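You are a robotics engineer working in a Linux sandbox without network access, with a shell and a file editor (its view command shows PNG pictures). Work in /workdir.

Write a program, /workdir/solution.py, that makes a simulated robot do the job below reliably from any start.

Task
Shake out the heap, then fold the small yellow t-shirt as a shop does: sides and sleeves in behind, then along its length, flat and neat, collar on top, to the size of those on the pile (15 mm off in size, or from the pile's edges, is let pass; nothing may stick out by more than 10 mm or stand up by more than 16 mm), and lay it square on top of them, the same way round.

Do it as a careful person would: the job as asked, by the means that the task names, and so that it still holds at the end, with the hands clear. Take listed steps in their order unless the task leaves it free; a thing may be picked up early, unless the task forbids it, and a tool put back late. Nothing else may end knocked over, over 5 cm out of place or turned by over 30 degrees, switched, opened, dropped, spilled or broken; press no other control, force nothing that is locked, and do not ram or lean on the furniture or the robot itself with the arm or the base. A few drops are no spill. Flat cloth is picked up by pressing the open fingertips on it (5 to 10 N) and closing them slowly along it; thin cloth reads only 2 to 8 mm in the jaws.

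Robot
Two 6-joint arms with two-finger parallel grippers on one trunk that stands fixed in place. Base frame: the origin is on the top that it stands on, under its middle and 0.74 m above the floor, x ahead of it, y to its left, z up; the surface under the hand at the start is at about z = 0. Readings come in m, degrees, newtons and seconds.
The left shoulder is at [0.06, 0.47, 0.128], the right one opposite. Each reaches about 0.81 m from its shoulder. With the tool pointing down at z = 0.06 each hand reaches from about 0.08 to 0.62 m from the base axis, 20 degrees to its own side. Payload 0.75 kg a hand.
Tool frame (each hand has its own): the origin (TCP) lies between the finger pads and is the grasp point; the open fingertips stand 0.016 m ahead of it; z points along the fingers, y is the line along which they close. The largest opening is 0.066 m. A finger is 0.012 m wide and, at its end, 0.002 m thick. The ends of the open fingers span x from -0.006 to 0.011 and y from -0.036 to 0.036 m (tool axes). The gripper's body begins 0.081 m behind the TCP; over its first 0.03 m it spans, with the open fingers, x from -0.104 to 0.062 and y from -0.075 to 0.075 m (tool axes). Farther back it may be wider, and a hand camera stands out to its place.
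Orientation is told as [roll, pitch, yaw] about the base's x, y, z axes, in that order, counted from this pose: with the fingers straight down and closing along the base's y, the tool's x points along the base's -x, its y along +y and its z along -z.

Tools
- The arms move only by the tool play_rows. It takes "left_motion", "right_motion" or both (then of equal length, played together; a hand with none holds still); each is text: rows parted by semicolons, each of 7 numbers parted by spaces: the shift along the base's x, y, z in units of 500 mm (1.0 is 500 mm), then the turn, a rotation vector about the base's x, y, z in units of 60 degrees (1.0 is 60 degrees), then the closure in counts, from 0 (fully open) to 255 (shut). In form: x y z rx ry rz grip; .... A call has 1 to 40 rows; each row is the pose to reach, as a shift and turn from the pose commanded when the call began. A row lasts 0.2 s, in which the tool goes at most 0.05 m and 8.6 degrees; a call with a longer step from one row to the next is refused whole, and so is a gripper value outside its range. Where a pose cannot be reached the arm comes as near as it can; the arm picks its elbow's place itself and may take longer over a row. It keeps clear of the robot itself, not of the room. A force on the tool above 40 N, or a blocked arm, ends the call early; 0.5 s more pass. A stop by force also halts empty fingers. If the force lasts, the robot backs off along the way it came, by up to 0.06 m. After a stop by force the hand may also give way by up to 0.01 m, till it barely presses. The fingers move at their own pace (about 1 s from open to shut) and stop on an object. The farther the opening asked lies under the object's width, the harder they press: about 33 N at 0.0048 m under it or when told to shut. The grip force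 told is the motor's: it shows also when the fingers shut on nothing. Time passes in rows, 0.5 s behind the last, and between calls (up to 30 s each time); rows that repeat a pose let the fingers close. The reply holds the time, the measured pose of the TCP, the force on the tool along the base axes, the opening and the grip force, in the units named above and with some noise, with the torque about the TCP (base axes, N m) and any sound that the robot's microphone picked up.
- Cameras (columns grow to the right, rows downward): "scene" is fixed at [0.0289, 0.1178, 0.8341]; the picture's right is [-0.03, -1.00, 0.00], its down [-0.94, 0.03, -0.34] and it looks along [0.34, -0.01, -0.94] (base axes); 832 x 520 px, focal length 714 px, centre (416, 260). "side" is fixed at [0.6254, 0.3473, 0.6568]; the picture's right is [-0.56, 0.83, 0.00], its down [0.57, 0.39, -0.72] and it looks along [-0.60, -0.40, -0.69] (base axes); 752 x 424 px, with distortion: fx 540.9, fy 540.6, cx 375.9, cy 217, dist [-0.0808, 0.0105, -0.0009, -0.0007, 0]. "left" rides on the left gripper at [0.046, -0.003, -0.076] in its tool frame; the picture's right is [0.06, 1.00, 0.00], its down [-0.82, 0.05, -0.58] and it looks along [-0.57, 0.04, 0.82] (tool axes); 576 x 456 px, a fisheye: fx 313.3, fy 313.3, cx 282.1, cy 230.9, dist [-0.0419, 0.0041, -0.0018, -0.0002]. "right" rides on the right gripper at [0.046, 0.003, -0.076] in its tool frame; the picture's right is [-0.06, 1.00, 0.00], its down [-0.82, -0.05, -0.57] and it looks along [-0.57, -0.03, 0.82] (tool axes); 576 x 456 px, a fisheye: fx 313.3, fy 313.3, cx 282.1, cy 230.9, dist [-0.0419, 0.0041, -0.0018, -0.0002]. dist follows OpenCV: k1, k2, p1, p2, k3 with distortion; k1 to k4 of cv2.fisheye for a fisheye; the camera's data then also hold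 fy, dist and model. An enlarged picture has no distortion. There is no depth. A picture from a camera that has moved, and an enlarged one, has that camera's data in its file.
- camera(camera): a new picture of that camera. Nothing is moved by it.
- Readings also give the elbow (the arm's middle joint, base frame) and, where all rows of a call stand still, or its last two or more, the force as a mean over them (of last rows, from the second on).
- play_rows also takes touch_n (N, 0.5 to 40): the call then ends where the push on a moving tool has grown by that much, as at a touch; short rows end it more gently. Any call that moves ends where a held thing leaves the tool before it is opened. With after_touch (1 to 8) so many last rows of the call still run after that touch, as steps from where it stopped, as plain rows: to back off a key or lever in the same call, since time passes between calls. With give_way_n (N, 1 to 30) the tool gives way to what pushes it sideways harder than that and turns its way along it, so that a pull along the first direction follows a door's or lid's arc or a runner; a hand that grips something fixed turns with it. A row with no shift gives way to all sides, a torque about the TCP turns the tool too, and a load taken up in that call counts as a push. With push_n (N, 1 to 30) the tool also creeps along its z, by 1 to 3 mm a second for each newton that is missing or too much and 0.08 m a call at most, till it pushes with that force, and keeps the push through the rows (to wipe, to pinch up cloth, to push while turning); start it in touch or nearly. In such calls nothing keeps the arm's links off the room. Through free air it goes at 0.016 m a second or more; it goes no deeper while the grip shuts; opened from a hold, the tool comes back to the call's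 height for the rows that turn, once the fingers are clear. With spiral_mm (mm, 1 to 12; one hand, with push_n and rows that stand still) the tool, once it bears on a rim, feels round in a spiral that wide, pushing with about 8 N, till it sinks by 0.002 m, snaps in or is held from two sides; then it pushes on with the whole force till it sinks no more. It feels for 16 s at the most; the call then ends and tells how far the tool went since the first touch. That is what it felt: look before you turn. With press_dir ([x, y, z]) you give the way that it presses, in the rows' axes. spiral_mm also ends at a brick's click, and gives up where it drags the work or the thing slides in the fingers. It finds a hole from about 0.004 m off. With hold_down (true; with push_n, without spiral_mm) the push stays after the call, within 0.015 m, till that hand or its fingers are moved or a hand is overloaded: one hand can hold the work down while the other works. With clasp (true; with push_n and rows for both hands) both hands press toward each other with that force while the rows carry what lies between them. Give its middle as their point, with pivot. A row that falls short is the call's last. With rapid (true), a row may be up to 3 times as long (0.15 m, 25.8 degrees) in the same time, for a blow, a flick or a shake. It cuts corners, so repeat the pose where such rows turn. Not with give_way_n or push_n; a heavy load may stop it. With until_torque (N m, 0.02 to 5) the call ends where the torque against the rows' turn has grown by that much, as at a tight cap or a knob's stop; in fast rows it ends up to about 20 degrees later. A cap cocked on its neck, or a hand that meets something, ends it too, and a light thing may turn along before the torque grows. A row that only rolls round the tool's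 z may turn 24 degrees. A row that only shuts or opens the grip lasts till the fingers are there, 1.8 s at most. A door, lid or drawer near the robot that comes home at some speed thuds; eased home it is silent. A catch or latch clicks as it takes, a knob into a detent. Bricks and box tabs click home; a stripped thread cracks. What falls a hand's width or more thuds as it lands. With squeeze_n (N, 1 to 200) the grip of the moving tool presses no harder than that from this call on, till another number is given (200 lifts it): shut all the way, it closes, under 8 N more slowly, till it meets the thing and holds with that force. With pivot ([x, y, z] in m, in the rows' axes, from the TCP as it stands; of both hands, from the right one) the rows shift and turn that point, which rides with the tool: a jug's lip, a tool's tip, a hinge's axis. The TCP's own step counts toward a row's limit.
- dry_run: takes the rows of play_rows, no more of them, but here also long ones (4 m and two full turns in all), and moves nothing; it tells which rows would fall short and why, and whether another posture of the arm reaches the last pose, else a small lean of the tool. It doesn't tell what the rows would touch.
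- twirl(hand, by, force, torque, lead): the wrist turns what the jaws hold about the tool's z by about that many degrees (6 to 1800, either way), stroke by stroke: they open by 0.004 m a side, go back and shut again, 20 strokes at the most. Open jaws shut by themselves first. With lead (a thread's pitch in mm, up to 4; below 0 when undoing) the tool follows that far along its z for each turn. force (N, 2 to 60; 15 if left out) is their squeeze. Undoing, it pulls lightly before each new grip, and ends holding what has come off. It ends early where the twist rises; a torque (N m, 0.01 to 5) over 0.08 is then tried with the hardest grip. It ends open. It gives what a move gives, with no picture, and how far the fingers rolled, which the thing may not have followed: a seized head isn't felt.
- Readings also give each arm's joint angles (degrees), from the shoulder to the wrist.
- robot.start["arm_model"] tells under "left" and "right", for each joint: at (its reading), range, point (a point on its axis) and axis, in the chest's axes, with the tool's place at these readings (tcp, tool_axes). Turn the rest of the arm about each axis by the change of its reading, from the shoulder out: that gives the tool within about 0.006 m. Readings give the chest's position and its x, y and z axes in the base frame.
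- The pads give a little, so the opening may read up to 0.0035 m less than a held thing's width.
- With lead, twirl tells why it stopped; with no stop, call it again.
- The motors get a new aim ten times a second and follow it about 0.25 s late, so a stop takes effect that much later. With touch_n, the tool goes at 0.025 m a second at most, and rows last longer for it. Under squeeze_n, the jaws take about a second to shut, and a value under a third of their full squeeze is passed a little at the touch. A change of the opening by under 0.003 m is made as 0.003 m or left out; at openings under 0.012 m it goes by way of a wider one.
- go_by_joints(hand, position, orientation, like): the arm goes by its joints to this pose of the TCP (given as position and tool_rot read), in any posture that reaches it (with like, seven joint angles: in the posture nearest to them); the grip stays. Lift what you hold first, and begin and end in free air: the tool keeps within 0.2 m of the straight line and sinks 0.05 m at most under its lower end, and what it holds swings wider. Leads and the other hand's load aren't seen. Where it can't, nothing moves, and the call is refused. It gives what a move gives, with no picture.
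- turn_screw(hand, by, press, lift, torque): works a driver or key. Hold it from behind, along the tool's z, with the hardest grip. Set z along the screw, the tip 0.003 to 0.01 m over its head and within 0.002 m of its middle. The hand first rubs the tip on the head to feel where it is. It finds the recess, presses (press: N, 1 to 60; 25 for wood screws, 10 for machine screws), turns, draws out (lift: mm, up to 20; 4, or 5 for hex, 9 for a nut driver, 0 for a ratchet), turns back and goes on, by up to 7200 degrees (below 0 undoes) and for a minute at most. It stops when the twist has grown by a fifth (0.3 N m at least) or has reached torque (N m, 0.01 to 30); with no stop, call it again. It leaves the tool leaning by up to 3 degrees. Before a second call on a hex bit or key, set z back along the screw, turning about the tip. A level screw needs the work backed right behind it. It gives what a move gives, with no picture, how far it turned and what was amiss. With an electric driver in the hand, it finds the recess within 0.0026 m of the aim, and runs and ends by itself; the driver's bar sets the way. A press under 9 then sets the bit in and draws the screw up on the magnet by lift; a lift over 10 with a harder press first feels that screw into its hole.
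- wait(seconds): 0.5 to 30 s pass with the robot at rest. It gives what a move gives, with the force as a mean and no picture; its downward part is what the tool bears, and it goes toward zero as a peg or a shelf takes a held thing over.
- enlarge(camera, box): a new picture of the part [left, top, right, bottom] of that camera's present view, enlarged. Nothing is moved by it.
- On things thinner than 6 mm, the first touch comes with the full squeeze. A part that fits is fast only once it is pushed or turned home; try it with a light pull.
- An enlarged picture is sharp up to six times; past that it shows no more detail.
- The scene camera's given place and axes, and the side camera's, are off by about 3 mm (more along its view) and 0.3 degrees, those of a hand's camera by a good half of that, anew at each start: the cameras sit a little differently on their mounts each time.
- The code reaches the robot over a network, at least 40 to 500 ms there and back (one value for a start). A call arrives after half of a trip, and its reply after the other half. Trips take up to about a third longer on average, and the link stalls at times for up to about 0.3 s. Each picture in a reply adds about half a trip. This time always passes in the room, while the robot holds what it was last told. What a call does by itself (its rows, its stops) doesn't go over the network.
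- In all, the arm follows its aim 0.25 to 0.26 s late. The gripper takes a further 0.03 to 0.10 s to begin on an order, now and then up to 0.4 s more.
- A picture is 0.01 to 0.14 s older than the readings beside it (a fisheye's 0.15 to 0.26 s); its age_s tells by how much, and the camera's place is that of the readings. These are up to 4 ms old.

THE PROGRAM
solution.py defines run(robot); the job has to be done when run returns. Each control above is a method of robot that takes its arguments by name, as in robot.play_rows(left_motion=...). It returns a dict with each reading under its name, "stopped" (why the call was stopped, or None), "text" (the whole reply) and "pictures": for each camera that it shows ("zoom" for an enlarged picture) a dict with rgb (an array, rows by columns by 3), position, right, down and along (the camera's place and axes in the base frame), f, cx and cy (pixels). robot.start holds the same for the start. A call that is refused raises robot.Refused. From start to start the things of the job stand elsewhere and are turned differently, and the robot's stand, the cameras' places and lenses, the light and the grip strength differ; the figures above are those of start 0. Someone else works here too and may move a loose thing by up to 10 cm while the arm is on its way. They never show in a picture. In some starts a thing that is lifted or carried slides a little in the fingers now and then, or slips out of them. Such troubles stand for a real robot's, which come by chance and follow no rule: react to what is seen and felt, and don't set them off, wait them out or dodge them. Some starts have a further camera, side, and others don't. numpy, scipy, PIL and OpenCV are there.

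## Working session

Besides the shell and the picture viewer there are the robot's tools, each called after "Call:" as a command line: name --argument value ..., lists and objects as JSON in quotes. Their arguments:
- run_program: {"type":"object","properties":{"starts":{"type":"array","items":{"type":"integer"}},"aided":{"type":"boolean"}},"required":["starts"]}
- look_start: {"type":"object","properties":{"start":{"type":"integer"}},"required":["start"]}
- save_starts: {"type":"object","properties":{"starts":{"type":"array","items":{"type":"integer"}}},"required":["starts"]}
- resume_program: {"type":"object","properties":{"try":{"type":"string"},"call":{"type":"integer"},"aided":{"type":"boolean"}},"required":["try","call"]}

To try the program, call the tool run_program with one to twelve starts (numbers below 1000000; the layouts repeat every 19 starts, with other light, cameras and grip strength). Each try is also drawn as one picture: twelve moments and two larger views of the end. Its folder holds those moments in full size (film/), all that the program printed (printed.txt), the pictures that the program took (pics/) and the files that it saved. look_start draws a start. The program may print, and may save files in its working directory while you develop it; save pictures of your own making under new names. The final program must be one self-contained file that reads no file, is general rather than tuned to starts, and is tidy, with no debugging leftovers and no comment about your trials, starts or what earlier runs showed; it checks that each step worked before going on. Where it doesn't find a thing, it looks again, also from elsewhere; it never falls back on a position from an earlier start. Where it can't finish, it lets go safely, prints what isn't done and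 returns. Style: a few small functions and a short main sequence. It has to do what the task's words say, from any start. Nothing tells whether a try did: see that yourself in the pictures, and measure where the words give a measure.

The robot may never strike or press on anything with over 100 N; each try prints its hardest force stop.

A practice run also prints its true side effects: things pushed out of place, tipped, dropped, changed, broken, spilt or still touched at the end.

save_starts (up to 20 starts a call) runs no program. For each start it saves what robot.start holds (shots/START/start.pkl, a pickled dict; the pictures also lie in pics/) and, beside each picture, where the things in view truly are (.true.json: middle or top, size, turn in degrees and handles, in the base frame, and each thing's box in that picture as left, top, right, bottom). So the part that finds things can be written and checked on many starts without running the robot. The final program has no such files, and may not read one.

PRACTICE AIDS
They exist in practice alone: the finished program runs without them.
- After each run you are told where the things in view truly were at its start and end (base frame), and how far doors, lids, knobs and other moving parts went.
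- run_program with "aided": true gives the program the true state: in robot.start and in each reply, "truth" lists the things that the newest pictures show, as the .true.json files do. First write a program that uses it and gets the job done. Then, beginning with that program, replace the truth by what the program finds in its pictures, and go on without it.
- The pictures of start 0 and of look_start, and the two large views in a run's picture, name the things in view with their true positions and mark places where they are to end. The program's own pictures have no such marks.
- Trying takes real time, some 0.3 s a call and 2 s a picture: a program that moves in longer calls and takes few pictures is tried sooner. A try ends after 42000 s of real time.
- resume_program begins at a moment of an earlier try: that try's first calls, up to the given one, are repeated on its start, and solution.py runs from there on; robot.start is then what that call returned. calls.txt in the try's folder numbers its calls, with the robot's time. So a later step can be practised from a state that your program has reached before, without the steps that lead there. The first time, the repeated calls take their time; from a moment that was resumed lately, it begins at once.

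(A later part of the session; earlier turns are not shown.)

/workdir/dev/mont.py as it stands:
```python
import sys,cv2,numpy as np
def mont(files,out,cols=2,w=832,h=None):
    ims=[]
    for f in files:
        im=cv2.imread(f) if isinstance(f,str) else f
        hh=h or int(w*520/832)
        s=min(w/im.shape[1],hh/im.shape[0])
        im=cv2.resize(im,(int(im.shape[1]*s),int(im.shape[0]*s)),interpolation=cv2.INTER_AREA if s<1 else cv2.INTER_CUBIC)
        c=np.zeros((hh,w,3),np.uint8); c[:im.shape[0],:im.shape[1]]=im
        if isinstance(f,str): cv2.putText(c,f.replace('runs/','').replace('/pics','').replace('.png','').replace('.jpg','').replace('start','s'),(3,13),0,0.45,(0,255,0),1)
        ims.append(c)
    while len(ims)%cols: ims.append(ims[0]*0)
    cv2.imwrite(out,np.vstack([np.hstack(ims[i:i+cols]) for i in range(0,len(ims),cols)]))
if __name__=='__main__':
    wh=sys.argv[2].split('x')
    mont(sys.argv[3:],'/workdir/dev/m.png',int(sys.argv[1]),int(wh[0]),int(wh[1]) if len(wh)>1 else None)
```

Call:
run_program --starts '[0,1,2,3,4,5,6,7,8,11,13,16]' --aided true

```text
start 0: the program ran to its end; ended at 306 s after 97 calls; force stops 0; side effects: none; picture: runs/008_start0/film.png
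truly, at the start (base frame, m): small yellow t-shirt middle [0.334, 0.095, 0.023], its own corners (two of the hem, then the upper outer ends) [[0.269, 0.032, 0.002], [0.36, 0.019, 0.014], [0.426, 0.051, 0.01], [0.25, 0.163, 0.001]], the middle of its top edge [0.441, 0.124, 0.013], 24% lying open; lens fluid bottle middle [0.345, -0.217, 0.037], turned -90.0 degrees; white dropper nozzle middle [0.275, -0.217, 0.014], turned 90.0 degrees; blue dropper cap middle [0.21, -0.217, 0.01], turned 90.0 degrees; folded green t-shirt middle [0.339, 0.412, 0.03], turned -125.0 degrees; folded orange t-shirt middle [0.34, 0.416, 0.01], turned -128.0 degrees; green tray middle [0.515, -0.31, 0.011], turned -90.0 degrees; red cloth middle [0.301, -0.399, 0.017], its own corners [[0.217, -0.335, 0.01], [0.269, -0.381, 0.001], [0.283, -0.527, 0.001], [0.404, -0.385, 0.001]], 29% lying open
truly, at the end (base frame, m): small yellow t-shirt middle [0.432, 0.072, 0.016], its own corners (two of the hem, then the upper outer ends) [[0.344, 0.058, 0.039], [0.358, -0.007, 0.002], [0.299, 0.065, 0.01], [0.608, 0.133, 0.012]], the middle of its top edge [0.406, 0.14, 0.007], 36% lying open; blue dropper cap middle [0.21, -0.217, 0.01], turned 90.0 degrees; white dropper nozzle middle [0.275, -0.217, 0.014], turned 90.0 degrees; red cloth middle [0.301, -0.399, 0.017], its own corners [[0.217, -0.335, 0.01], [0.269, -0.381, 0.001], [0.283, -0.527, 0.001], [0.404, -0.385, 0.001]], 29% lying open; lens fluid bottle middle [0.345, -0.217, 0.037], turned -90.0 degrees; folded green t-shirt middle [0.339, 0.412, 0.03], turned -125.0 degrees; folded orange t-shirt middle [0.34, 0.416, 0.01], turned -128.0 degrees; green tray middle [0.515, -0.31, 0.011], turned -90.0 degrees; nylon glide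 ring middle [0.12, -0.645, 0.006], turned 90.0 degrees

start 1: the program ran to its end; ended at 270 s after 90 calls; force stops 0; side effects: none; picture: runs/008_start1/film.png
truly, at the start (base frame, m): small yellow t-shirt middle [0.339, 0.095, 0.025], its own corners (two of the hem, then the upper outer ends) [[0.325, 0.123, 0.001], [0.249, 0.149, 0.002], [0.296, 0.164, 0.005], [0.379, 0.049, 0.008]], the middle of its top edge [0.332, 0.203, 0.002], 25% lying open; lens fluid bottle middle [0.345, -0.217, 0.037], turned -90.0 degrees; white dropper nozzle middle [0.275, -0.217, 0.014], turned 90.0 degrees; blue dropper cap middle [0.21, -0.217, 0.01], turned 90.0 degrees; folded green t-shirt middle [0.355, 0.475, 0.03], turned -114.0 degrees; folded orange t-shirt middle [0.358, 0.477, 0.01], turned -116.0 degrees; green tray middle [0.515, -0.31, 0.011], turned -90.0 degrees; red cloth middle [0.301, -0.399, 0.017], its own corners [[0.217, -0.335, 0.01], [0.269, -0.381, 0.001], [0.283, -0.527, 0.001], [0.403, -0.385, 0.001]], 29% lying open
truly, at the end (base frame, m): small yellow t-shirt middle [0.424, 0.083, 0.017], its own corners (two of the hem, then the upper outer ends) [[0.231, 0.063, 0.002], [0.34, 0.091, 0.035], [0.573, 0.149, 0.028], [0.395, -0.015, 0.001]], the middle of its top edge [0.398, 0.128, 0.042], 33% lying open; blue dropper cap middle [0.21, -0.217, 0.01], turned 90.0 degrees; white dropper nozzle middle [0.275, -0.217, 0.014], turned 90.0 degrees; red cloth middle [0.301, -0.399, 0.017], its own corners [[0.217, -0.335, 0.01], [0.269, -0.381, 0.001], [0.283, -0.527, 0.001], [0.403, -0.385, 0.001]], 29% lying open; lens fluid bottle middle [0.345, -0.217, 0.037], turned -90.0 degrees; folded green t-shirt middle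 [0.355, 0.475, 0.03], turned -114.0 degrees; folded orange t-shirt middle [0.358, 0.477, 0.01], turned -116.0 degrees; green tray middle [0.515, -0.31, 0.011], turned -90.0 degrees

start 2: the program ran to its end; ended at 204 s after 75 calls; force stops 0; side effects: none; picture: runs/008_start2/film.png
truly, at the start (base frame, m): small yellow t-shirt middle [0.345, 0.106, 0.023], its own corners (two of the hem, then the upper outer ends) [[0.421, 0.055, 0.002], [0.414, 0.147, 0.014], [0.37, 0.206, 0.01], [0.296, 0.01, 0.001]], the middle of its top edge [0.294, 0.205, 0.013], 24% lying open; folded green t-shirt middle [0.373, 0.451, 0.03], turned -103.0 degrees; lens fluid bottle middle [0.345, -0.217, 0.037], turned -90.0 degrees; folded orange t-shirt middle [0.377, 0.454, 0.01], turned -105.0 degrees; white dropper nozzle middle [0.275, -0.217, 0.014], turned 90.0 degrees; blue dropper cap middle [0.21, -0.217, 0.01], turned 90.0 degrees; green tray middle [0.515, -0.31, 0.011], turned -90.0 degrees; red cloth middle [0.301, -0.399, 0.017], its own corners [[0.217, -0.335, 0.01], [0.269, -0.381, 0.001], [0.283, -0.527, 0.001], [0.403, -0.385, 0.001]], 29% lying open
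truly, at the end (base frame, m): small yellow t-shirt middle [0.444, -0.003, 0.01], its own corners (two of the hem, then the upper outer ends) [[0.521, 0.116, 0.026], [0.395, 0.065, 0.017], [0.365, -0.201, 0.001], [0.323, 0.068, 0.009]], the middle of its top edge [0.322, 0.003, 0.014], 48% lying open; blue dropper cap middle [0.21, -0.217, 0.01], turned 90.0 degrees; white dropper nozzle middle [0.275, -0.217, 0.014], turned 90.0 degrees; lens fluid bottle middle [0.338, -0.227, 0.037], turned -92.0 degrees; red cloth middle [0.301, -0.399, 0.017], its own corners [[0.217, -0.335, 0.01], [0.269, -0.381, 0.001], [0.283, -0.527, 0.001], [0.403, -0.385, 0.001]], 29% lying open; folded green t-shirt middle [0.373, 0.451, 0.03], turned -103.0 degrees; folded orange t-shirt middle [0.377, 0.454, 0.01], turned -105.0 degrees; green tray middle [0.515, -0.31, 0.011], turned -90.0 degrees

start 3: the program ran to its end; ended at 249 s after 92 calls; force stops 0; side effects: none; picture: runs/008_start3/film.png
truly, at the start (base frame, m): small yellow t-shirt middle [0.335, 0.115, 0.023], its own corners (two of the hem, then the upper outer ends) [[0.392, 0.186, 0.002], [0.3, 0.188, 0.015], [0.238, 0.148, 0.01], [0.426, 0.058, 0.001]], the middle of its top edge [0.231, 0.073, 0.013], 24% lying open; folded green t-shirt middle [0.324, 0.409, 0.03], turned -105.0 degrees; folded orange t-shirt middle [0.328, 0.412, 0.01], turned -108.0 degrees; lens fluid bottle middle [0.345, -0.217, 0.037], turned -90.0 degrees; white dropper nozzle middle [0.275, -0.217, 0.014], turned 90.0 degrees; blue dropper cap middle [0.21, -0.217, 0.01], turned 90.0 degrees; green tray middle [0.515, -0.31, 0.011], turned -90.0 degrees
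truly, at the end (base frame, m): small yellow t-shirt middle [0.489, 0.105, 0.02], its own corners (two of the hem, then the upper outer ends) [[0.493, 0.097, 0.052], [0.607, 0.159, 0.028], [0.359, 0.044, 0.01], [0.458, 0.116, 0.004]], the middle of its top edge [0.406, 0.097, 0.01], 26% lying open; blue dropper cap middle [0.21, -0.217, 0.01], turned 90.0 degrees; white dropper nozzle middle [0.275, -0.217, 0.014], turned 90.0 degrees; red cloth middle [0.301, -0.399, 0.017], its own corners [[0.217, -0.335, 0.01], [0.269, -0.381, 0.001], [0.283, -0.527, 0.001], [0.404, -0.385, 0.001]], 29% lying open; folded green t-shirt middle [0.324, 0.409, 0.03], turned -105.0 degrees; lens fluid bottle middle [0.345, -0.217, 0.037], turned -90.0 degrees; folded orange t-shirt middle [0.328, 0.412, 0.01], turned -108.0 degrees; green tray middle [0.515, -0.31, 0.011], turned -90.0 degrees

start 4: the program ran to its end; ended at 251 s after 93 calls; force stops 0; side effects: none; picture: runs/008_start4/film.png
truly, at the start (base frame, m): small yellow t-shirt middle [0.331, 0.096, 0.023], its own corners (two of the hem, then the upper outer ends) [[0.251, 0.052, 0.002], [0.336, 0.016, 0.015], [0.409, 0.028, 0.01], [0.268, 0.183, 0.001]], the middle of its top edge [0.443, 0.095, 0.013], 24% lying open; lens fluid bottle middle [0.345, -0.217, 0.037], turned -90.0 degrees; white dropper nozzle middle [0.275, -0.217, 0.014], turned 90.0 degrees; folded green t-shirt middle [0.398, 0.424, 0.03], turned -64.0 degrees; blue dropper cap middle [0.21, -0.217, 0.01], turned 90.0 degrees; folded orange t-shirt middle [0.399, 0.433, 0.01], turned -67.0 degrees; green tray middle [0.515, -0.31, 0.011], turned -90.0 degrees; red cloth middle [0.301, -0.399, 0.017], its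 own corners [[0.217, -0.335, 0.01], [0.269, -0.381, 0.001], [0.283, -0.527, 0.001], [0.404, -0.385, 0.001]], 29% lying open
truly, at the end (base frame, m): small yellow t-shirt middle [0.431, 0.072, 0.017], its own corners (two of the hem, then the upper outer ends) [[0.588, 0.153, 0.016], [0.457, -0.008, 0.002], [0.26, 0.025, 0.008], [0.419, 0.133, 0.001]], the middle of its top edge [0.345, 0.006, 0.016], 36% lying open; blue dropper cap middle [0.21, -0.217, 0.01], turned 90.0 degrees; white dropper nozzle middle [0.275, -0.217, 0.014], turned 90.0 degrees; red cloth middle [0.301, -0.399, 0.017], its own corners [[0.217, -0.335, 0.01], [0.269, -0.381, 0.001], [0.283, -0.527, 0.001], [0.404, -0.385, 0.001]], 29% lying open; lens fluid bottle middle [0.345, -0.217, 0.037], turned -90.0 degrees; folded green t-shirt middle [0.398, 0.424, 0.03], turned -64.0 degrees; folded orange t-shirt middle [0.399, 0.433, 0.01], turned -67.0 degrees; green tray middle [0.515, -0.31, 0.011], turned -90.0 degrees

start 5: the program ran to its end; ended at 282 s after 95 calls; force stops 0; side effects: none; picture: runs/008_start5/film.png
truly, at the start (base frame, m): small yellow t-shirt middle [0.337, 0.094, 0.025], its own corners (two of the hem, then the upper outer ends) [[0.328, 0.125, 0.001], [0.258, 0.164, 0.002], [0.307, 0.17, 0.005], [0.368, 0.042, 0.008]], the middle of its top edge [0.35, 0.202, 0.002], 25% lying open; lens fluid bottle middle [0.345, -0.217, 0.037], turned -90.0 degrees; white dropper nozzle middle [0.275, -0.217, 0.014], turned 90.0 degrees; folded green t-shirt middle [0.328, 0.386, 0.03], turned -65.0 degrees; blue dropper cap middle [0.21, -0.217, 0.01], turned 90.0 degrees; folded orange t-shirt middle [0.33, 0.396, 0.01], turned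 -68.0 degrees; green tray middle [0.515, -0.31, 0.011], turned -90.0 degrees; red cloth middle [0.301, -0.399, 0.017], its own corners [[0.217, -0.335, 0.01], [0.269, -0.381, 0.001], [0.283, -0.527, 0.001], [0.404, -0.385, 0.001]], 29% lying open
truly, at the end (base frame, m): small yellow t-shirt middle [0.451, 0.102, 0.014], its own corners (two of the hem, then the upper outer ends) [[0.312, -0.026, 0.003], [0.278, 0.063, 0.006], [0.427, 0.102, 0.041], [0.482, 0.01, 0.008]], the middle of its top edge [0.622, 0.153, 0.018], 38% lying open; blue dropper cap middle [0.21, -0.217, 0.01], turned 90.0 degrees; white dropper nozzle middle [0.275, -0.217, 0.014], turned 90.0 degrees; red cloth middle [0.301, -0.399, 0.017], its own corners [[0.217, -0.335, 0.01], [0.269, -0.381, 0.001], [0.283, -0.527, 0.001], [0.404, -0.385, 0.001]], 29% lying open; lens fluid bottle middle [0.345, -0.217, 0.037], turned -90.0 degrees; folded green t-shirt middle [0.328, 0.386, 0.03], turned -65.0 degrees; folded orange t-shirt middle [0.33, 0.396, 0.01], turned -68.0 degrees; green tray middle [0.515, -0.31, 0.011], turned -90.0 degrees

start 6: the program ran to its end; ended at 205 s after 81 calls; force stops 0; side effects: none; picture: runs/008_start6/film.png
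truly, at the start (base frame, m): small yellow t-shirt middle [0.329, 0.113, 0.023], its own corners (two of the hem, then the upper outer ends) [[0.326, 0.204, 0.002], [0.255, 0.145, 0.014], [0.233, 0.075, 0.01], [0.435, 0.129, 0.001]], the middle of its top edge [0.277, 0.014, 0.013], 24% lying open; lens fluid bottle middle [0.345, -0.217, 0.037], turned -90.0 degrees; white dropper nozzle middle [0.275, -0.217, 0.014], turned 90.0 degrees; folded green t-shirt middle [0.3, 0.453, 0.03], turned -102.0 degrees; blue dropper cap middle [0.21, -0.217, 0.01], turned 90.0 degrees; folded orange t-shirt middle [0.305, 0.457, 0.01], turned -105.0 degrees; green tray middle [0.515, -0.31, 0.011], turned -90.0 degrees; red cloth middle [0.301, -0.399, 0.017], its own corners [[0.217, -0.335, 0.01], [0.269, -0.381, 0.001], [0.283, -0.527, 0.001], [0.404, -0.385, 0.001]], 29% lying open
truly, at the end (base frame, m): small yellow t-shirt middle [0.454, 0.102, 0.014], its own corners (two of the hem, then the upper outer ends) [[0.25, 0.083, 0.002], [0.378, 0.02, 0.012], [0.49, 0.187, 0.018], [0.441, 0.094, 0.003]], the middle of its top edge [0.55, 0.084, 0.007], 43% lying open; blue dropper cap middle [0.21, -0.217, 0.01], turned 90.0 degrees; white dropper nozzle middle [0.275, -0.217, 0.014], turned 90.0 degrees; folded green t-shirt middle [0.3, 0.453, 0.03], turned -102.0 degrees; red cloth middle [0.301, -0.399, 0.017], its own corners [[0.217, -0.335, 0.01], [0.269, -0.381, 0.001], [0.283, -0.527, 0.001], [0.404, -0.385, 0.001]], 29% lying open; lens fluid bottle middle [0.345, -0.217, 0.037], turned -90.0 degrees; folded orange t-shirt middle [0.305, 0.457, 0.01], turned -105.0 degrees; green tray middle [0.515, -0.31, 0.011], turned -90.0 degrees

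start 7: the program ran to its end; ended at 276 s after 94 calls; force stops 0; side effects: none; picture: runs/008_start7/film.png
truly, at the start (base frame, m): small yellow t-shirt middle [0.338, 0.096, 0.023], its own corners (two of the hem, then the upper outer ends) [[0.302, 0.011, 0.002], [0.391, 0.035, 0.015], [0.441, 0.09, 0.01], [0.234, 0.125, 0.001]], the middle of its top edge [0.426, 0.164, 0.013], 24% lying open; lens fluid bottle middle [0.345, -0.217, 0.037], turned -90.0 degrees; folded green t-shirt middle [0.416, 0.385, 0.03], turned -104.0 degrees; white dropper nozzle middle [0.275, -0.217, 0.014], turned 90.0 degrees; folded orange t-shirt middle [0.42, 0.389, 0.01], turned -106.0 degrees; blue dropper cap middle [0.21, -0.217, 0.01], turned 90.0 degrees; green tray middle [0.515, -0.31, 0.011], turned -90.0 degrees; red cloth middle [0.301, -0.399, 0.017], its own corners [[0.217, -0.335, 0.01], [0.269, -0.381, 0.001], [0.283, -0.527, 0.001], [0.403, -0.385, 0.001]], 29% lying open
truly, at the end (base frame, m): small yellow t-shirt middle [0.433, 0.065, 0.006], its own corners (two of the hem, then the upper outer ends) [[0.248, 0.202, 0.002], [0.264, -0.084, 0.013], [0.534, -0.14, 0.007], [0.543, 0.282, 0.008]], the middle of its top edge [0.44, 0.071, 0.015], 74% lying open; blue dropper cap middle [0.21, -0.217, 0.01], turned 90.0 degrees; white dropper nozzle middle [0.275, -0.217, 0.014], turned 90.0 degrees; lens fluid bottle middle [0.345, -0.217, 0.037], turned -90.0 degrees; red cloth middle [0.301, -0.399, 0.017], its own corners [[0.217, -0.335, 0.01], [0.269, -0.381, 0.001], [0.283, -0.527, 0.001], [0.403, -0.385, 0.001]], 29% lying open; folded green t-shirt middle [0.416, 0.385, 0.03], turned -104.0 degrees; folded orange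 t-shirt middle [0.42, 0.389, 0.01], turned -106.0 degrees; green tray middle [0.515, -0.31, 0.011], turned -90.0 degrees

start 8: the program ran to its end; ended at 258 s after 89 calls; force stops 0; side effects: none; picture: runs/008_start8/film.png
truly, at the start (base frame, m): small yellow t-shirt middle [0.33, 0.115, 0.025], its own corners (two of the hem, then the upper outer ends) [[0.347, 0.089, 0.001], [0.426, 0.074, 0.002], [0.382, 0.052, 0.005], [0.283, 0.154, 0.008]], the middle of its top edge [0.352, 0.009, 0.002], 25% lying open; lens fluid bottle middle [0.345, -0.217, 0.037], turned -90.0 degrees; white dropper nozzle middle [0.275, -0.217, 0.014], turned 90.0 degrees; blue dropper cap middle [0.21, -0.217, 0.01], turned 90.0 degrees; folded green t-shirt middle [0.417, 0.479, 0.03], turned -89.0 degrees; folded orange t-shirt middle [0.423, 0.485, 0.01], turned -92.0 degrees
truly, at the end (base frame, m): small yellow t-shirt middle [0.422, 0.082, 0.014], its own corners (two of the hem, then the upper outer ends) [[0.501, 0.092, 0.002], [0.587, 0.122, 0.005], [0.364, 0.078, 0.025], [0.281, -0.039, 0.004]], the middle of its top edge [0.355, 0.093, 0.002], 43% lying open; blue dropper cap middle [0.21, -0.217, 0.01], turned 90.0 degrees; white dropper nozzle middle [0.275, -0.217, 0.014], turned 90.0 degrees; lens fluid bottle middle [0.345, -0.217, 0.037], turned -90.0 degrees; red cloth middle [0.301, -0.399, 0.017], its own corners [[0.217, -0.335, 0.01], [0.269, -0.381, 0.001], [0.283, -0.527, 0.001], [0.403, -0.385, 0.001]], 29% lying open; folded green t-shirt middle [0.417, 0.479, 0.03], turned -89.0 degrees; folded orange t-shirt middle [0.423, 0.485, 0.01], turned -92.0 degrees; green tray middle [0.515, -0.31, 0.011], turned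 -90.0 degrees

start 11: the program ran to its end; ended at 241 s after 87 calls; force stops 0; side effects: none; picture: runs/008_start11/film.png
truly, at the start (base frame, m): small yellow t-shirt middle [0.342, 0.114, 0.025], its own corners (two of the hem, then the upper outer ends) [[0.325, 0.087, 0.001], [0.343, 0.009, 0.002], [0.305, 0.041, 0.005], [0.359, 0.172, 0.008]], the middle of its top edge [0.253, 0.052, 0.002], 25% lying open; lens fluid bottle middle [0.345, -0.217, 0.037], turned -90.0 degrees; white dropper nozzle middle [0.275, -0.217, 0.014], turned 90.0 degrees; blue dropper cap middle [0.21, -0.217, 0.01], turned 90.0 degrees; folded green t-shirt middle [0.332, 0.452, 0.03], turned -101.0 degrees; folded orange t-shirt middle [0.336, 0.455, 0.01], turned -104.0 degrees; green tray middle [0.515, -0.31, 0.011], turned -90.0 degrees; red cloth middle [0.301, -0.399, 0.017], its own corners [[0.217, -0.335, 0.01], [0.269, -0.381, 0.001], [0.283, -0.527, 0.001], [0.403, -0.385, 0.001]], 29% lying open
truly, at the end (base frame, m): small yellow t-shirt middle [0.404, 0.039, 0.015], its own corners (two of the hem, then the upper outer ends) [[0.387, 0.071, 0.003], [0.288, 0.048, 0.002], [0.261, -0.057, 0.001], [0.582, 0.161, 0.006]], the middle of its top edge [0.452, 0.019, 0.002], 41% lying open; blue dropper cap middle [0.21, -0.217, 0.01], turned 90.0 degrees; white dropper nozzle middle [0.275, -0.217, 0.014], turned 90.0 degrees; red cloth middle [0.301, -0.399, 0.017], its own corners [[0.217, -0.335, 0.01], [0.269, -0.381, 0.001], [0.283, -0.527, 0.001], [0.403, -0.385, 0.001]], 29% lying open; lens fluid bottle middle [0.345, -0.217, 0.037], turned -90.0 degrees; folded green t-shirt middle [0.332, 0.452, 0.03], turned -101.0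 degrees; folded orange t-shirt middle [0.336, 0.455, 0.01], turned -104.0 degrees; green tray middle [0.515, -0.31, 0.011], turned -90.0 degrees

start 13: the program ran to its end; ended at 269 s after 90 calls; force stops 0; side effects: none; picture: runs/008_start13/film.png
truly, at the start (base frame, m): small yellow t-shirt middle [0.325, 0.111, 0.025], its own corners (two of the hem, then the upper outer ends) [[0.354, 0.097, 0.001], [0.43, 0.124, 0.002], [0.402, 0.083, 0.005], [0.266, 0.122, 0.008]], the middle of its top edge [0.397, 0.03, 0.002], 25% lying open; folded green t-shirt middle [0.416, 0.441, 0.03], turned -122.0 degrees; lens fluid bottle middle [0.345, -0.217, 0.037], turned -90.0 degrees; white dropper nozzle middle [0.275, -0.217, 0.014], turned 90.0 degrees; folded orange t-shirt middle [0.417, 0.446, 0.01], turned -124.0 degrees; blue dropper cap middle [0.21, -0.217, 0.01], turned 90.0 degrees; green tray middle [0.515, -0.31, 0.011], turned -90.0 degrees; red cloth middle [0.301, -0.399, 0.017], its own corners [[0.217, -0.335, 0.01], [0.269, -0.381, 0.001], [0.283, -0.527, 0.001], [0.404, -0.385, 0.001]], 29% lying open
truly, at the end (base frame, m): small yellow t-shirt middle [0.451, 0.099, 0.015], its own corners (two of the hem, then the upper outer ends) [[0.551, 0.037, 0.002], [0.618, 0.106, 0.002], [0.437, 0.074, 0.001], [0.364, 0.086, 0.017]], the middle of its top edge [0.317, -0.01, 0.013], 34% lying open; blue dropper cap middle [0.21, -0.217, 0.01], turned 90.0 degrees; white dropper nozzle middle [0.275, -0.217, 0.014], turned 90.0 degrees; red cloth middle [0.301, -0.399, 0.017], its own corners [[0.217, -0.335, 0.01], [0.269, -0.381, 0.001], [0.283, -0.527, 0.001], [0.404, -0.385, 0.001]], 29% lying open; lens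 fluid bottle middle [0.345, -0.217, 0.037], turned -90.0 degrees; folded green t-shirt middle [0.416, 0.441, 0.03], turned -122.0 degrees; folded orange t-shirt middle [0.417, 0.446, 0.01], turned -124.0 degrees; green tray middle [0.515, -0.31, 0.011], turned -90.0 degrees; nylon glide ring middle [0.12, -0.645, 0.006], turned 90.0 degrees

start 16: the program ran to its end; ended at 243 s after 87 calls; force stops 0; side effects: none; picture: runs/008_start16/film.png
truly, at the start (base frame, m): small yellow t-shirt middle [0.346, 0.108, 0.025], its own corners (two of the hem, then the upper outer ends) [[0.316, 0.096, 0.001], [0.286, 0.022, 0.002], [0.274, 0.07, 0.005], [0.394, 0.146, 0.008]], the middle of its top edge [0.237, 0.109, 0.002], 25% lying open; lens fluid bottle middle [0.345, -0.217, 0.037], turned -90.0 degrees; white dropper nozzle middle [0.275, -0.217, 0.014], turned 90.0 degrees; blue dropper cap middle [0.21, -0.217, 0.01], turned 90.0 degrees; green tray middle [0.515, -0.31, 0.011], turned -90.0 degrees; red cloth middle [0.301, -0.399, 0.017], its own corners [[0.217, -0.335, 0.01], [0.269, -0.381, 0.001], [0.283, -0.527, 0.001], [0.404, -0.385, 0.001]], 29% lying open; folded green t-shirt middle [0.434, 0.466, 0.03], turned -114.0 degrees; folded orange t-shirt middle [0.437, 0.467, 0.01], turned -117.0 degrees
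truly, at the end (base frame, m): small yellow t-shirt middle [0.334, -0.012, 0.011], its own corners (two of the hem, then the upper outer ends) [[0.295, 0.171, 0.002], [0.156, -0.081, 0.002], [0.162, -0.051, 0.014], [0.577, 0.023, 0.008]], the middle of its top edge [0.365, 0.012, 0.029], 54% lying open; blue dropper cap middle [0.21, -0.217, 0.01], turned 90.0 degrees; white dropper nozzle middle [0.275, -0.217, 0.014], turned 90.0 degrees; red cloth middle [0.301, -0.399, 0.017], its own corners [[0.217, -0.335, 0.01], [0.269, -0.381, 0.001], [0.283, -0.527, 0.001], [0.404, -0.385, 0.001]], 29% lying open; lens fluid bottle middle [0.345, -0.217, 0.037], turned -90.0 degrees; folded green t-shirt middle [0.434, 0.466, 0.03], turned -114.0 degrees; folded orange t-shirt middle [0.437, 0.467, 0.01], turned -117.0 degrees; green tray middle [0.515, -0.31, 0.011], turned -90.0 degrees
```

```bash
cd /workdir && cat > dev/tops.py <<'E'
import sys,glob,cv2,numpy as np
from mont import mont
# usage: RUN W [glob] [starts,comma]   one row per start
run=sys.argv[1]; w=int(sys.argv[2]); pat=sys.argv[3] if len(sys.argv)>3 else 'top*.jpg'
num=lambda d:int(d.split('start')[1].split('_')[0])
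ds=sorted(glob.glob(f'runs/{run}_start*'),key=num)
if len(sys.argv)>4: ds=[d for d in ds if str(num(d)) in sys.argv[4].split(',')]
fs=[f for f in (sorted(glob.glob(d+'/'+pat)) for d in ds) if f]
n=max(map(len,fs))
im=cv2.imread(fs[0][0]); h=int(w*im.shape[0]/im.shape[1])
blank=np.zeros((h,w,3),'u1')
mont([f[i] if i<len(f) else blank for f in fs for i in range(n)],'/workdir/dev/m.png',n,w,h)
E
python dev/tops.py 008 220 'top*.jpg' 0,1,2,3,4,5; cp dev/m.png dev/m0.png; python dev/tops.py 008 220 'top*.jpg' 6,7,8,11,13,16; for s in 0 1 2 3 4 5 6 7 8 11 13 16; do echo -n "$s: "; grep -E "^   (top|rope|MISHAP|face)" runs/008_start$s/log.txt | sed -E 's/ *\(call.*//; s/frame.*//' | cut -c4-90 | tr '\n' ' '; echo; done
```

```text
0: top00 top01 rope 0.387 top02 top03 rope 0.359 top04 face up False  top05 top06 rope 0.345 top07 rope 0.366 top08 
1: top00 top01 rope 0.356 MISHAP stopped in row 4 (left hand): the held thing left the tool; the commanded pose i top02 top03 rope 0.359 top04 top05 rope 0.334 top06 rope 0.325 top07 rope 0.281 top08 rope 0.352 
2: top00 top01 rope 0.403 top02 top03 rope 0.355 MISHAP the fingers caught no cloth top04 MISHAP the fingers caught no cloth top05 MISHAP the fingers caught no cloth top06 MISHAP the fingers caught no cloth top07 MISHAP the fingers caught no cloth top08 MISHAP the fingers caught no cloth 
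3: top00 top01 rope 0.347 top02 rope 0.324 top03 rope 0.349 top04 rope 0.346 top05 rope 0.32 top06 rope 0.315 top07 rope 0.305 top08 rope 0.283 
4: top00 top01 rope 0.343 top02 rope 0.313 top03 rope 0.375 top04 top05 rope 0.327 top06 rope 0.313 top07 rope 0.3 top08 rope 0.29 
5: top00 top01 rope 0.354 top02 rope 0.339 top03 rope 0.318 top04 rope 0.37 top05 face up False  top06 top07 rope 0.341 top08 rope 0.313 
6: top00 top01 rope 0.365 MISHAP stopped in row 28 (left hand): the held thing left the tool; the commanded pose  top02 top03 rope 0.377 top04 top05 rope 0.251 top06 rope 0.321 MISHAP stopped in row 2 (left hand): the arm was blocked; the commanded pose is now the top07 top08 rope 0.347 MISHAP stopped in row 3 (left hand): the arm was blocked (upper arm on something outsid 
7: top00 top01 rope 0.395 top02 top03 rope 0.41 MISHAP the fingers caught no cloth top04 top05 rope 0.422 top06 face up False  top07 top08 rope 0.394 
8: top00 top01 rope 0.343 top02 rope 0.335 top03 rope 0.313 top04 rope 0.21 top05 rope 0.298 top06 rope 0.321 top07 rope 0.363 MISHAP stopped in row 4 (right hand): the held thing left the tool; the commanded pose  top08 
11: top00 top01 rope 0.342 top02 rope 0.343 top03 rope 0.358 top04 top05 rope 0.324 top06 rope 0.357 MISHAP stopped in row 4 (left hand): the held thing left the tool; the commanded pose i top07 MISHAP the fingers caught no cloth top08 
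13: top00 top01 rope 0.323 top02 rope 0.309 top03 rope 0.373 MISHAP stopped in row 4 (left hand): the held thing left the tool; the commanded pose i top04 top05 rope 0.376 top06 top07 rope 0.336 top08 rope 0.327 
16: top00 top01 rope 0.374 MISHAP stopped in row 5 (left hand): the held thing left the tool; the commanded pose i top02 top03 rope 0.327 top04 rope 0.316 top05 rope 0.377 top06 face up False  MISHAP the fingers caught no cloth top07 face up False  top08 MISHAP the fingers caught no cloth 
```

View /workdir/dev/m0.png

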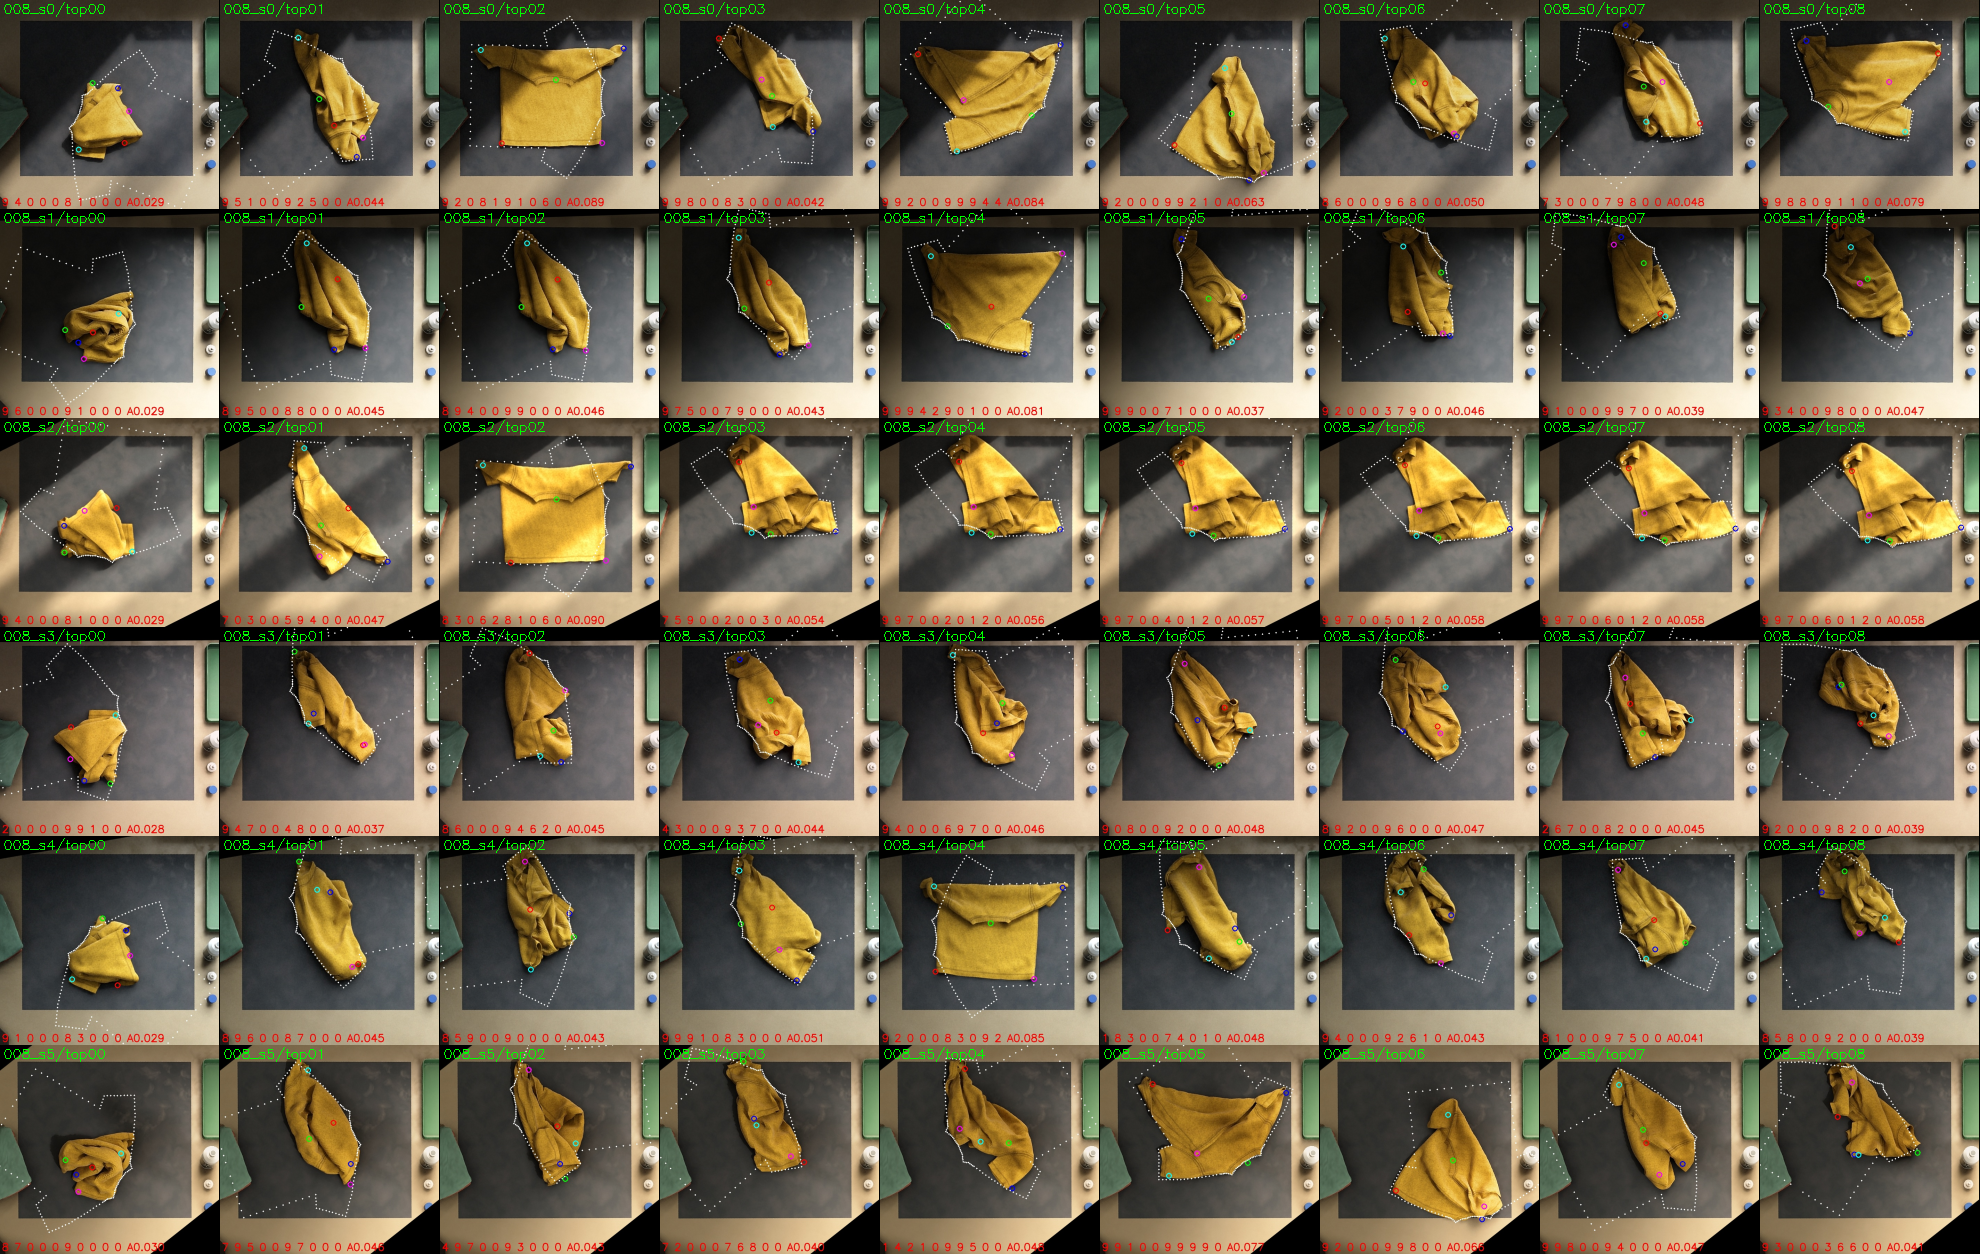

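View /workdir/dev/m.png

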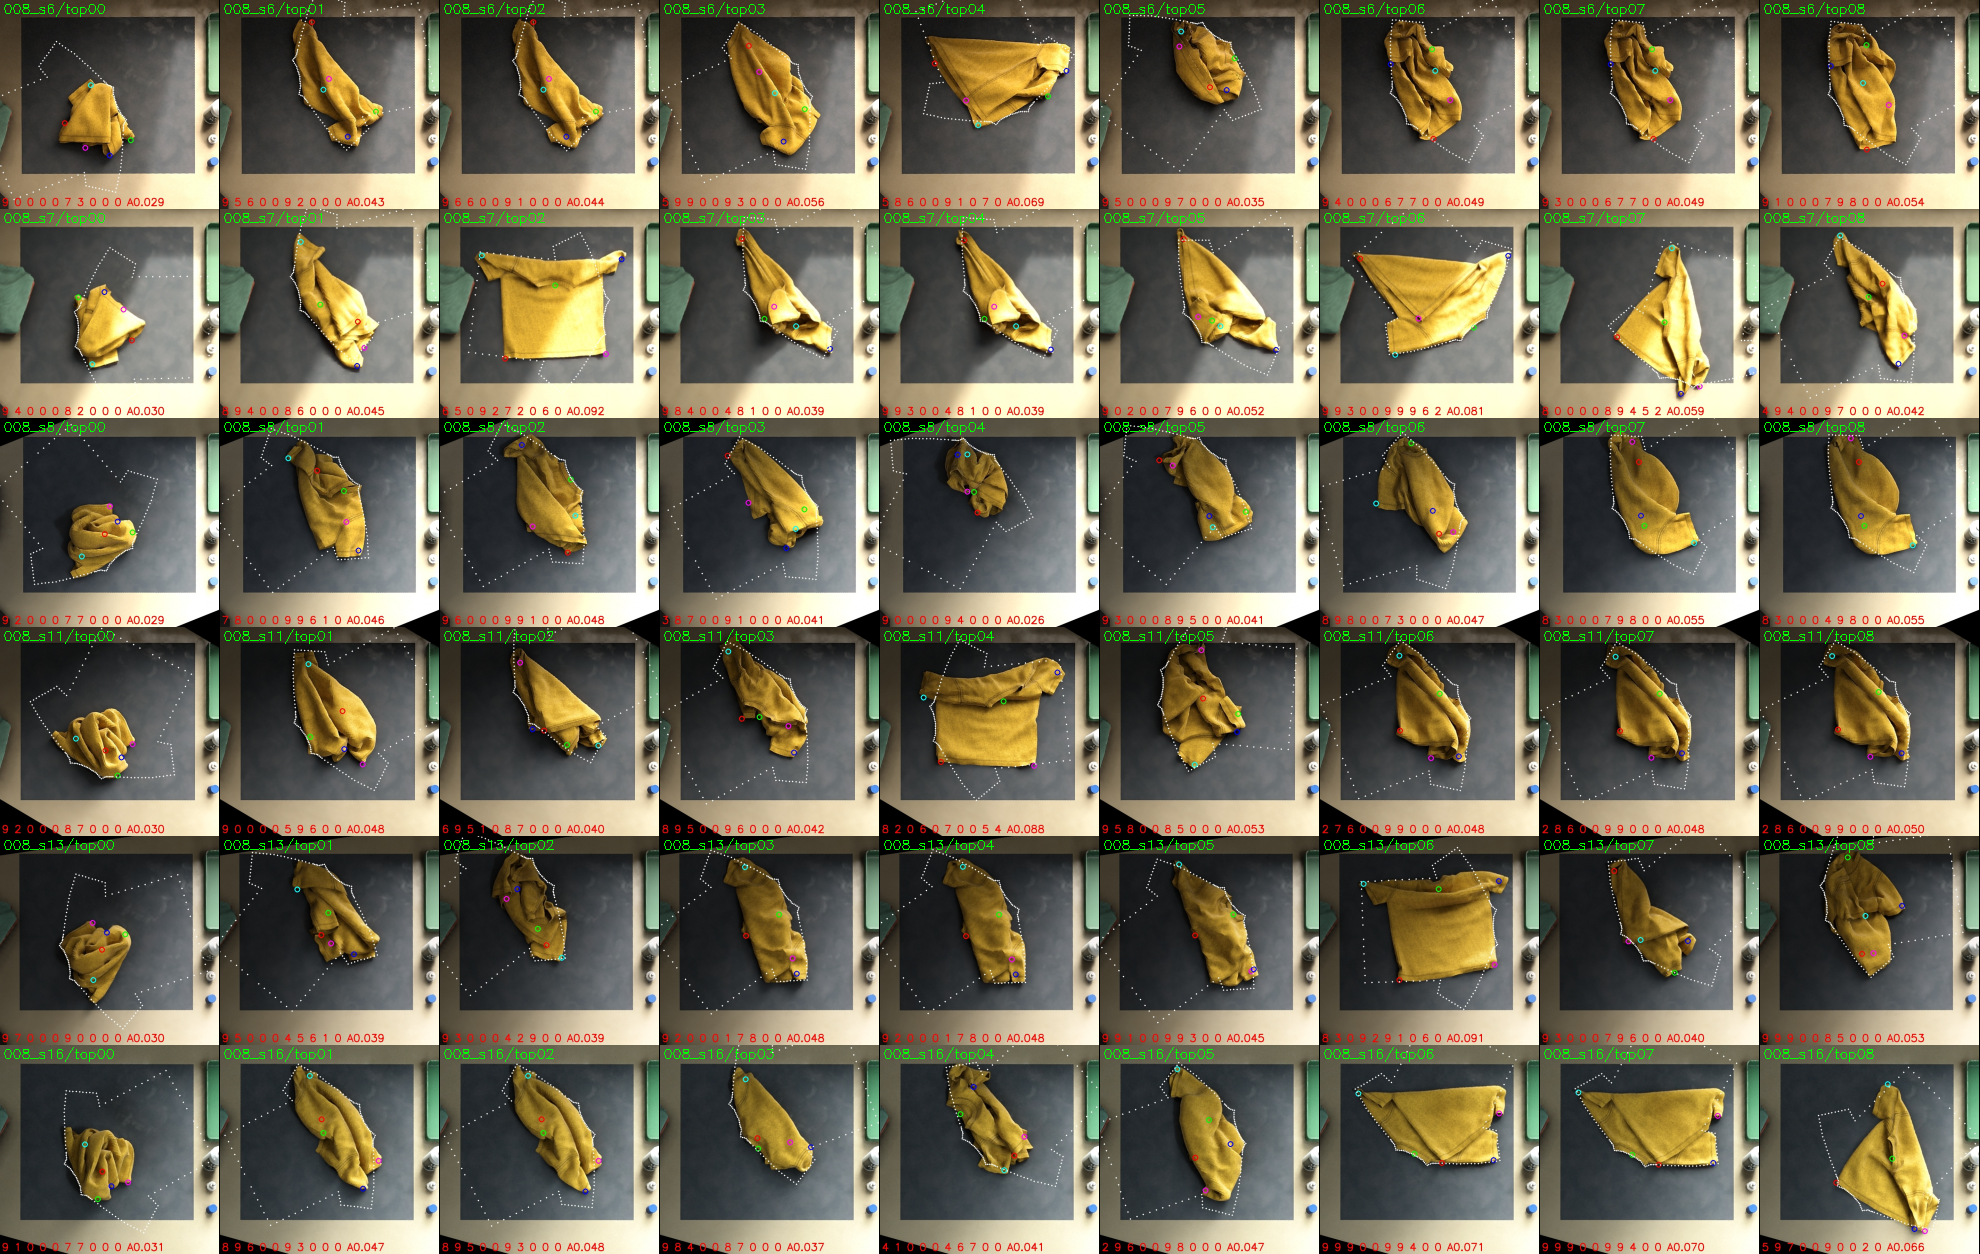

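```bash
cd /workdir && for s in 1 2 7 16; do echo "== $s"; grep -B2 -m2 MISHAP runs/008_start$s/log.txt | cut -c1-260 | grep -v MISHAP; done; echo == 6; grep -B1 MISHAP runs/008_start6/log.txt | grep -v MISHAP| cut -c1-330; echo == 7 swap; grep -A10 "face up" runs/008_start7/log.txt | cut -c1-250; grep -h -o -E "(row [0-9]+|rows [0-9-]+)[^;]*" runs/008_start*/log.txt | sed -E 's/[0-9]+/N/g' | sort | uniq -c
```

```text
== 1
#14 44.2s/301 spread/pinch | l [606,156,3] e[-2,2,3] F[-15,8,12] w41.2 | r [296,-20,3] e[1,-1,-1] F[1,2,6] w39.8
#15 46.8s/335 unfold/spread/pinch | l [606,156,3] e[-2,4,2] F[8,-5,7] w19.3 | r [296,-20,3] e[-1,1,-1] F[-3,-4,0] w20.0 stopped in row 4 (left hand): the held thing left the tool; the commanded pose is now the measured one
== 2
#35 101.5s/955 trail/pinch | l [366,-105,3] e[1,1,4] F[-2,4,9] w40.2
#36 104.7s/1011 unfold/trail/pinch | l [366,-105,3] e[6,3,0] F[-4,11,8] w0.0
--
#42 118.2s/1060 trail/pinch | l [368,-123,3] e[1,-1,6] F[-4,8,10] w39.8
#43 120.4s/1086 unfold/trail/pinch | l [368,-123,3] e[4,1,-1] F[-5,13,6] w0.0
== 7
#35 109.5s/1016 spread/pinch | l [607,156,3] e[-3,2,2] F[-17,10,11] w41.3 | r [280,-93,3] e[0,0,-1] F[1,2,6] w39.8
#36 112.8s/1072 unfold/spread/pinch | l [607,156,3] e[-2,3,-3] F[-13,8,8] w0.4 | r [280,-93,3] e[0,1,-2] F[1,1,8] w2.7
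== 16
#14 36.0s/183 spread/pinch | l [604,163,3] e[-2,2,2] F[-8,5,11] w40.4 | r [280,-23,3] e[1,-2,-3] F[0,1,3] w40.0
#15 38.8s/216 unfold/spread/pinch | l [604,163,3] e[-1,4,-1] F[3,-2,-1] w10.0 | r [280,-23,3] e[0,-1,-4] F[1,4,4] w10.0 stopped in row 5 (left hand): the held thing left the tool; the commanded pose is now the measured one
--
#63 175.2s/1488 spread/pinch | l [503,247,3] e[0,0,1] F[2,-2,10] w40.0 | r [351,-61,3] e[1,-2,-2] F[1,1,8] w39.9
#64 182.6s/1620 unfold/spread/pinch | l [503,247,3] e[0,0,1] F[2,-1,9] w0.3 | r [351,-61,3] e[4,-1,-3] F[1,0,8] w3.4
== 6
#14 39.7s/299 spread/pinch | l [606,157,3] e[-3,3,0] F[3,-2,3] w38.5 | r [274,4,3] e[1,-2,-1] F[2,3,4] w39.9 stopped in row 28 (left hand): the held thing left the tool; the commanded pose is now the measured one
--
#61 168.7s/1558 trail/pinch | l [295,72,3] e[-131,337,192] F[1,-1,0] w40.6 the left upper arm leant on something, up to 22 N stops so far: 1 stopped in row 2 (left hand): the arm was blocked; the commanded pose is now the measured one
--
#77 201.2s/1826 trail/pinch | l [281,19,3] e[-115,389,190] F[3,-2,0] w39.9 the left upper arm leant on something, up to 30 N stops so far: 2 stopped in row 3 (left hand): the arm was blocked (upper arm on something outside); the commanded pose is now the measured one
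== 7 swap
   face up False frame [ 3.35000e-01 -5.40000e-02 -1.39269e+02]
#64 183.5s/1583 spread/pinch | l [283,126,3] e[0,0,-1] F[1,-1,6] w40.2 | r [506,-130,3] e[-1,0,-2] F[2,2,5] w39.8
#65 191.7s/1742 unfold/spread/pinch | l [283,126,3] e[3,2,-1] F[2,0,8] w3.1 | r [506,-130,3] e[0,2,-2] F[9,6,8] w3.1
#66 194.8s/1802 spread/move_pairs | l [300,225,440] e[3,-5,-11] F[0,-1,-3] w2.7 | r [300,-115,440] e[5,6,-17] F[1,2,-1] w3.1
#67 196.4s/1825 spread/move_pairs | l [300,225,440] e[3,-3,-11] F[2,-3,1] w2.7 | r [300,-115,440] e[4,7,-14] F[0,2,-2] w3.1
#68 198.7s/1851 spread/move_pairs | l [150,225,360] e[1,-1,-3] F[1,-3,5] w2.7 | r [150,-115,360] e[2,1,-2] F[-1,-1,-1] w3.1
#69 202.9s/1906 spread/move_pairs | l [540,-24,12] e[-4,1,-7] F[-6,7,3] w2.7 | r [200,-36,12] e[-2,-4,-5] F[-2,-7,2] w3.1
#70 204.7s/1937 spread/let_go | l [540,-24,12] e[-5,-4,-2] F[-1,0,4] w39.4 | r [200,-36,12] e[-1,-3,-5] F[0,-2,1] w40.2
#71 211.1s/1961 let_go/park | l [160,420,200] e[1,-2,-2] F[2,-1,2] w39.8 | r [200,-300,200] e[1,3,-3] F[4,4,2] w40.2
#72 211.9s/1962 <module>/unfold/jump | l [160,420,200] e[0,0,-2] F[2,-1,0] w39.8
#73 212.7s/1963 <module>/unfold/jump | r [200,-300,200] e[0,2,-3] F[4,4,2] w40.2
      2 row N (left hand): the arm was blocked
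      2 row N (left hand): the arm was blocked (upper arm on something outside)
     10 row N (left hand): the held thing left the tool
      2 row N (right hand): the held thing left the tool
```

```bash
cd /workdir && python dev/mont.py 3 630x600 runs/008_start0/top02.jpg runs/008_start11/top04.jpg runs/008_start7/top06.jpg runs/008_start1/top04.jpg runs/008_start5/top05.jpg runs/008_start0/pics/*zoom*.png
```

```text
(no output)
```

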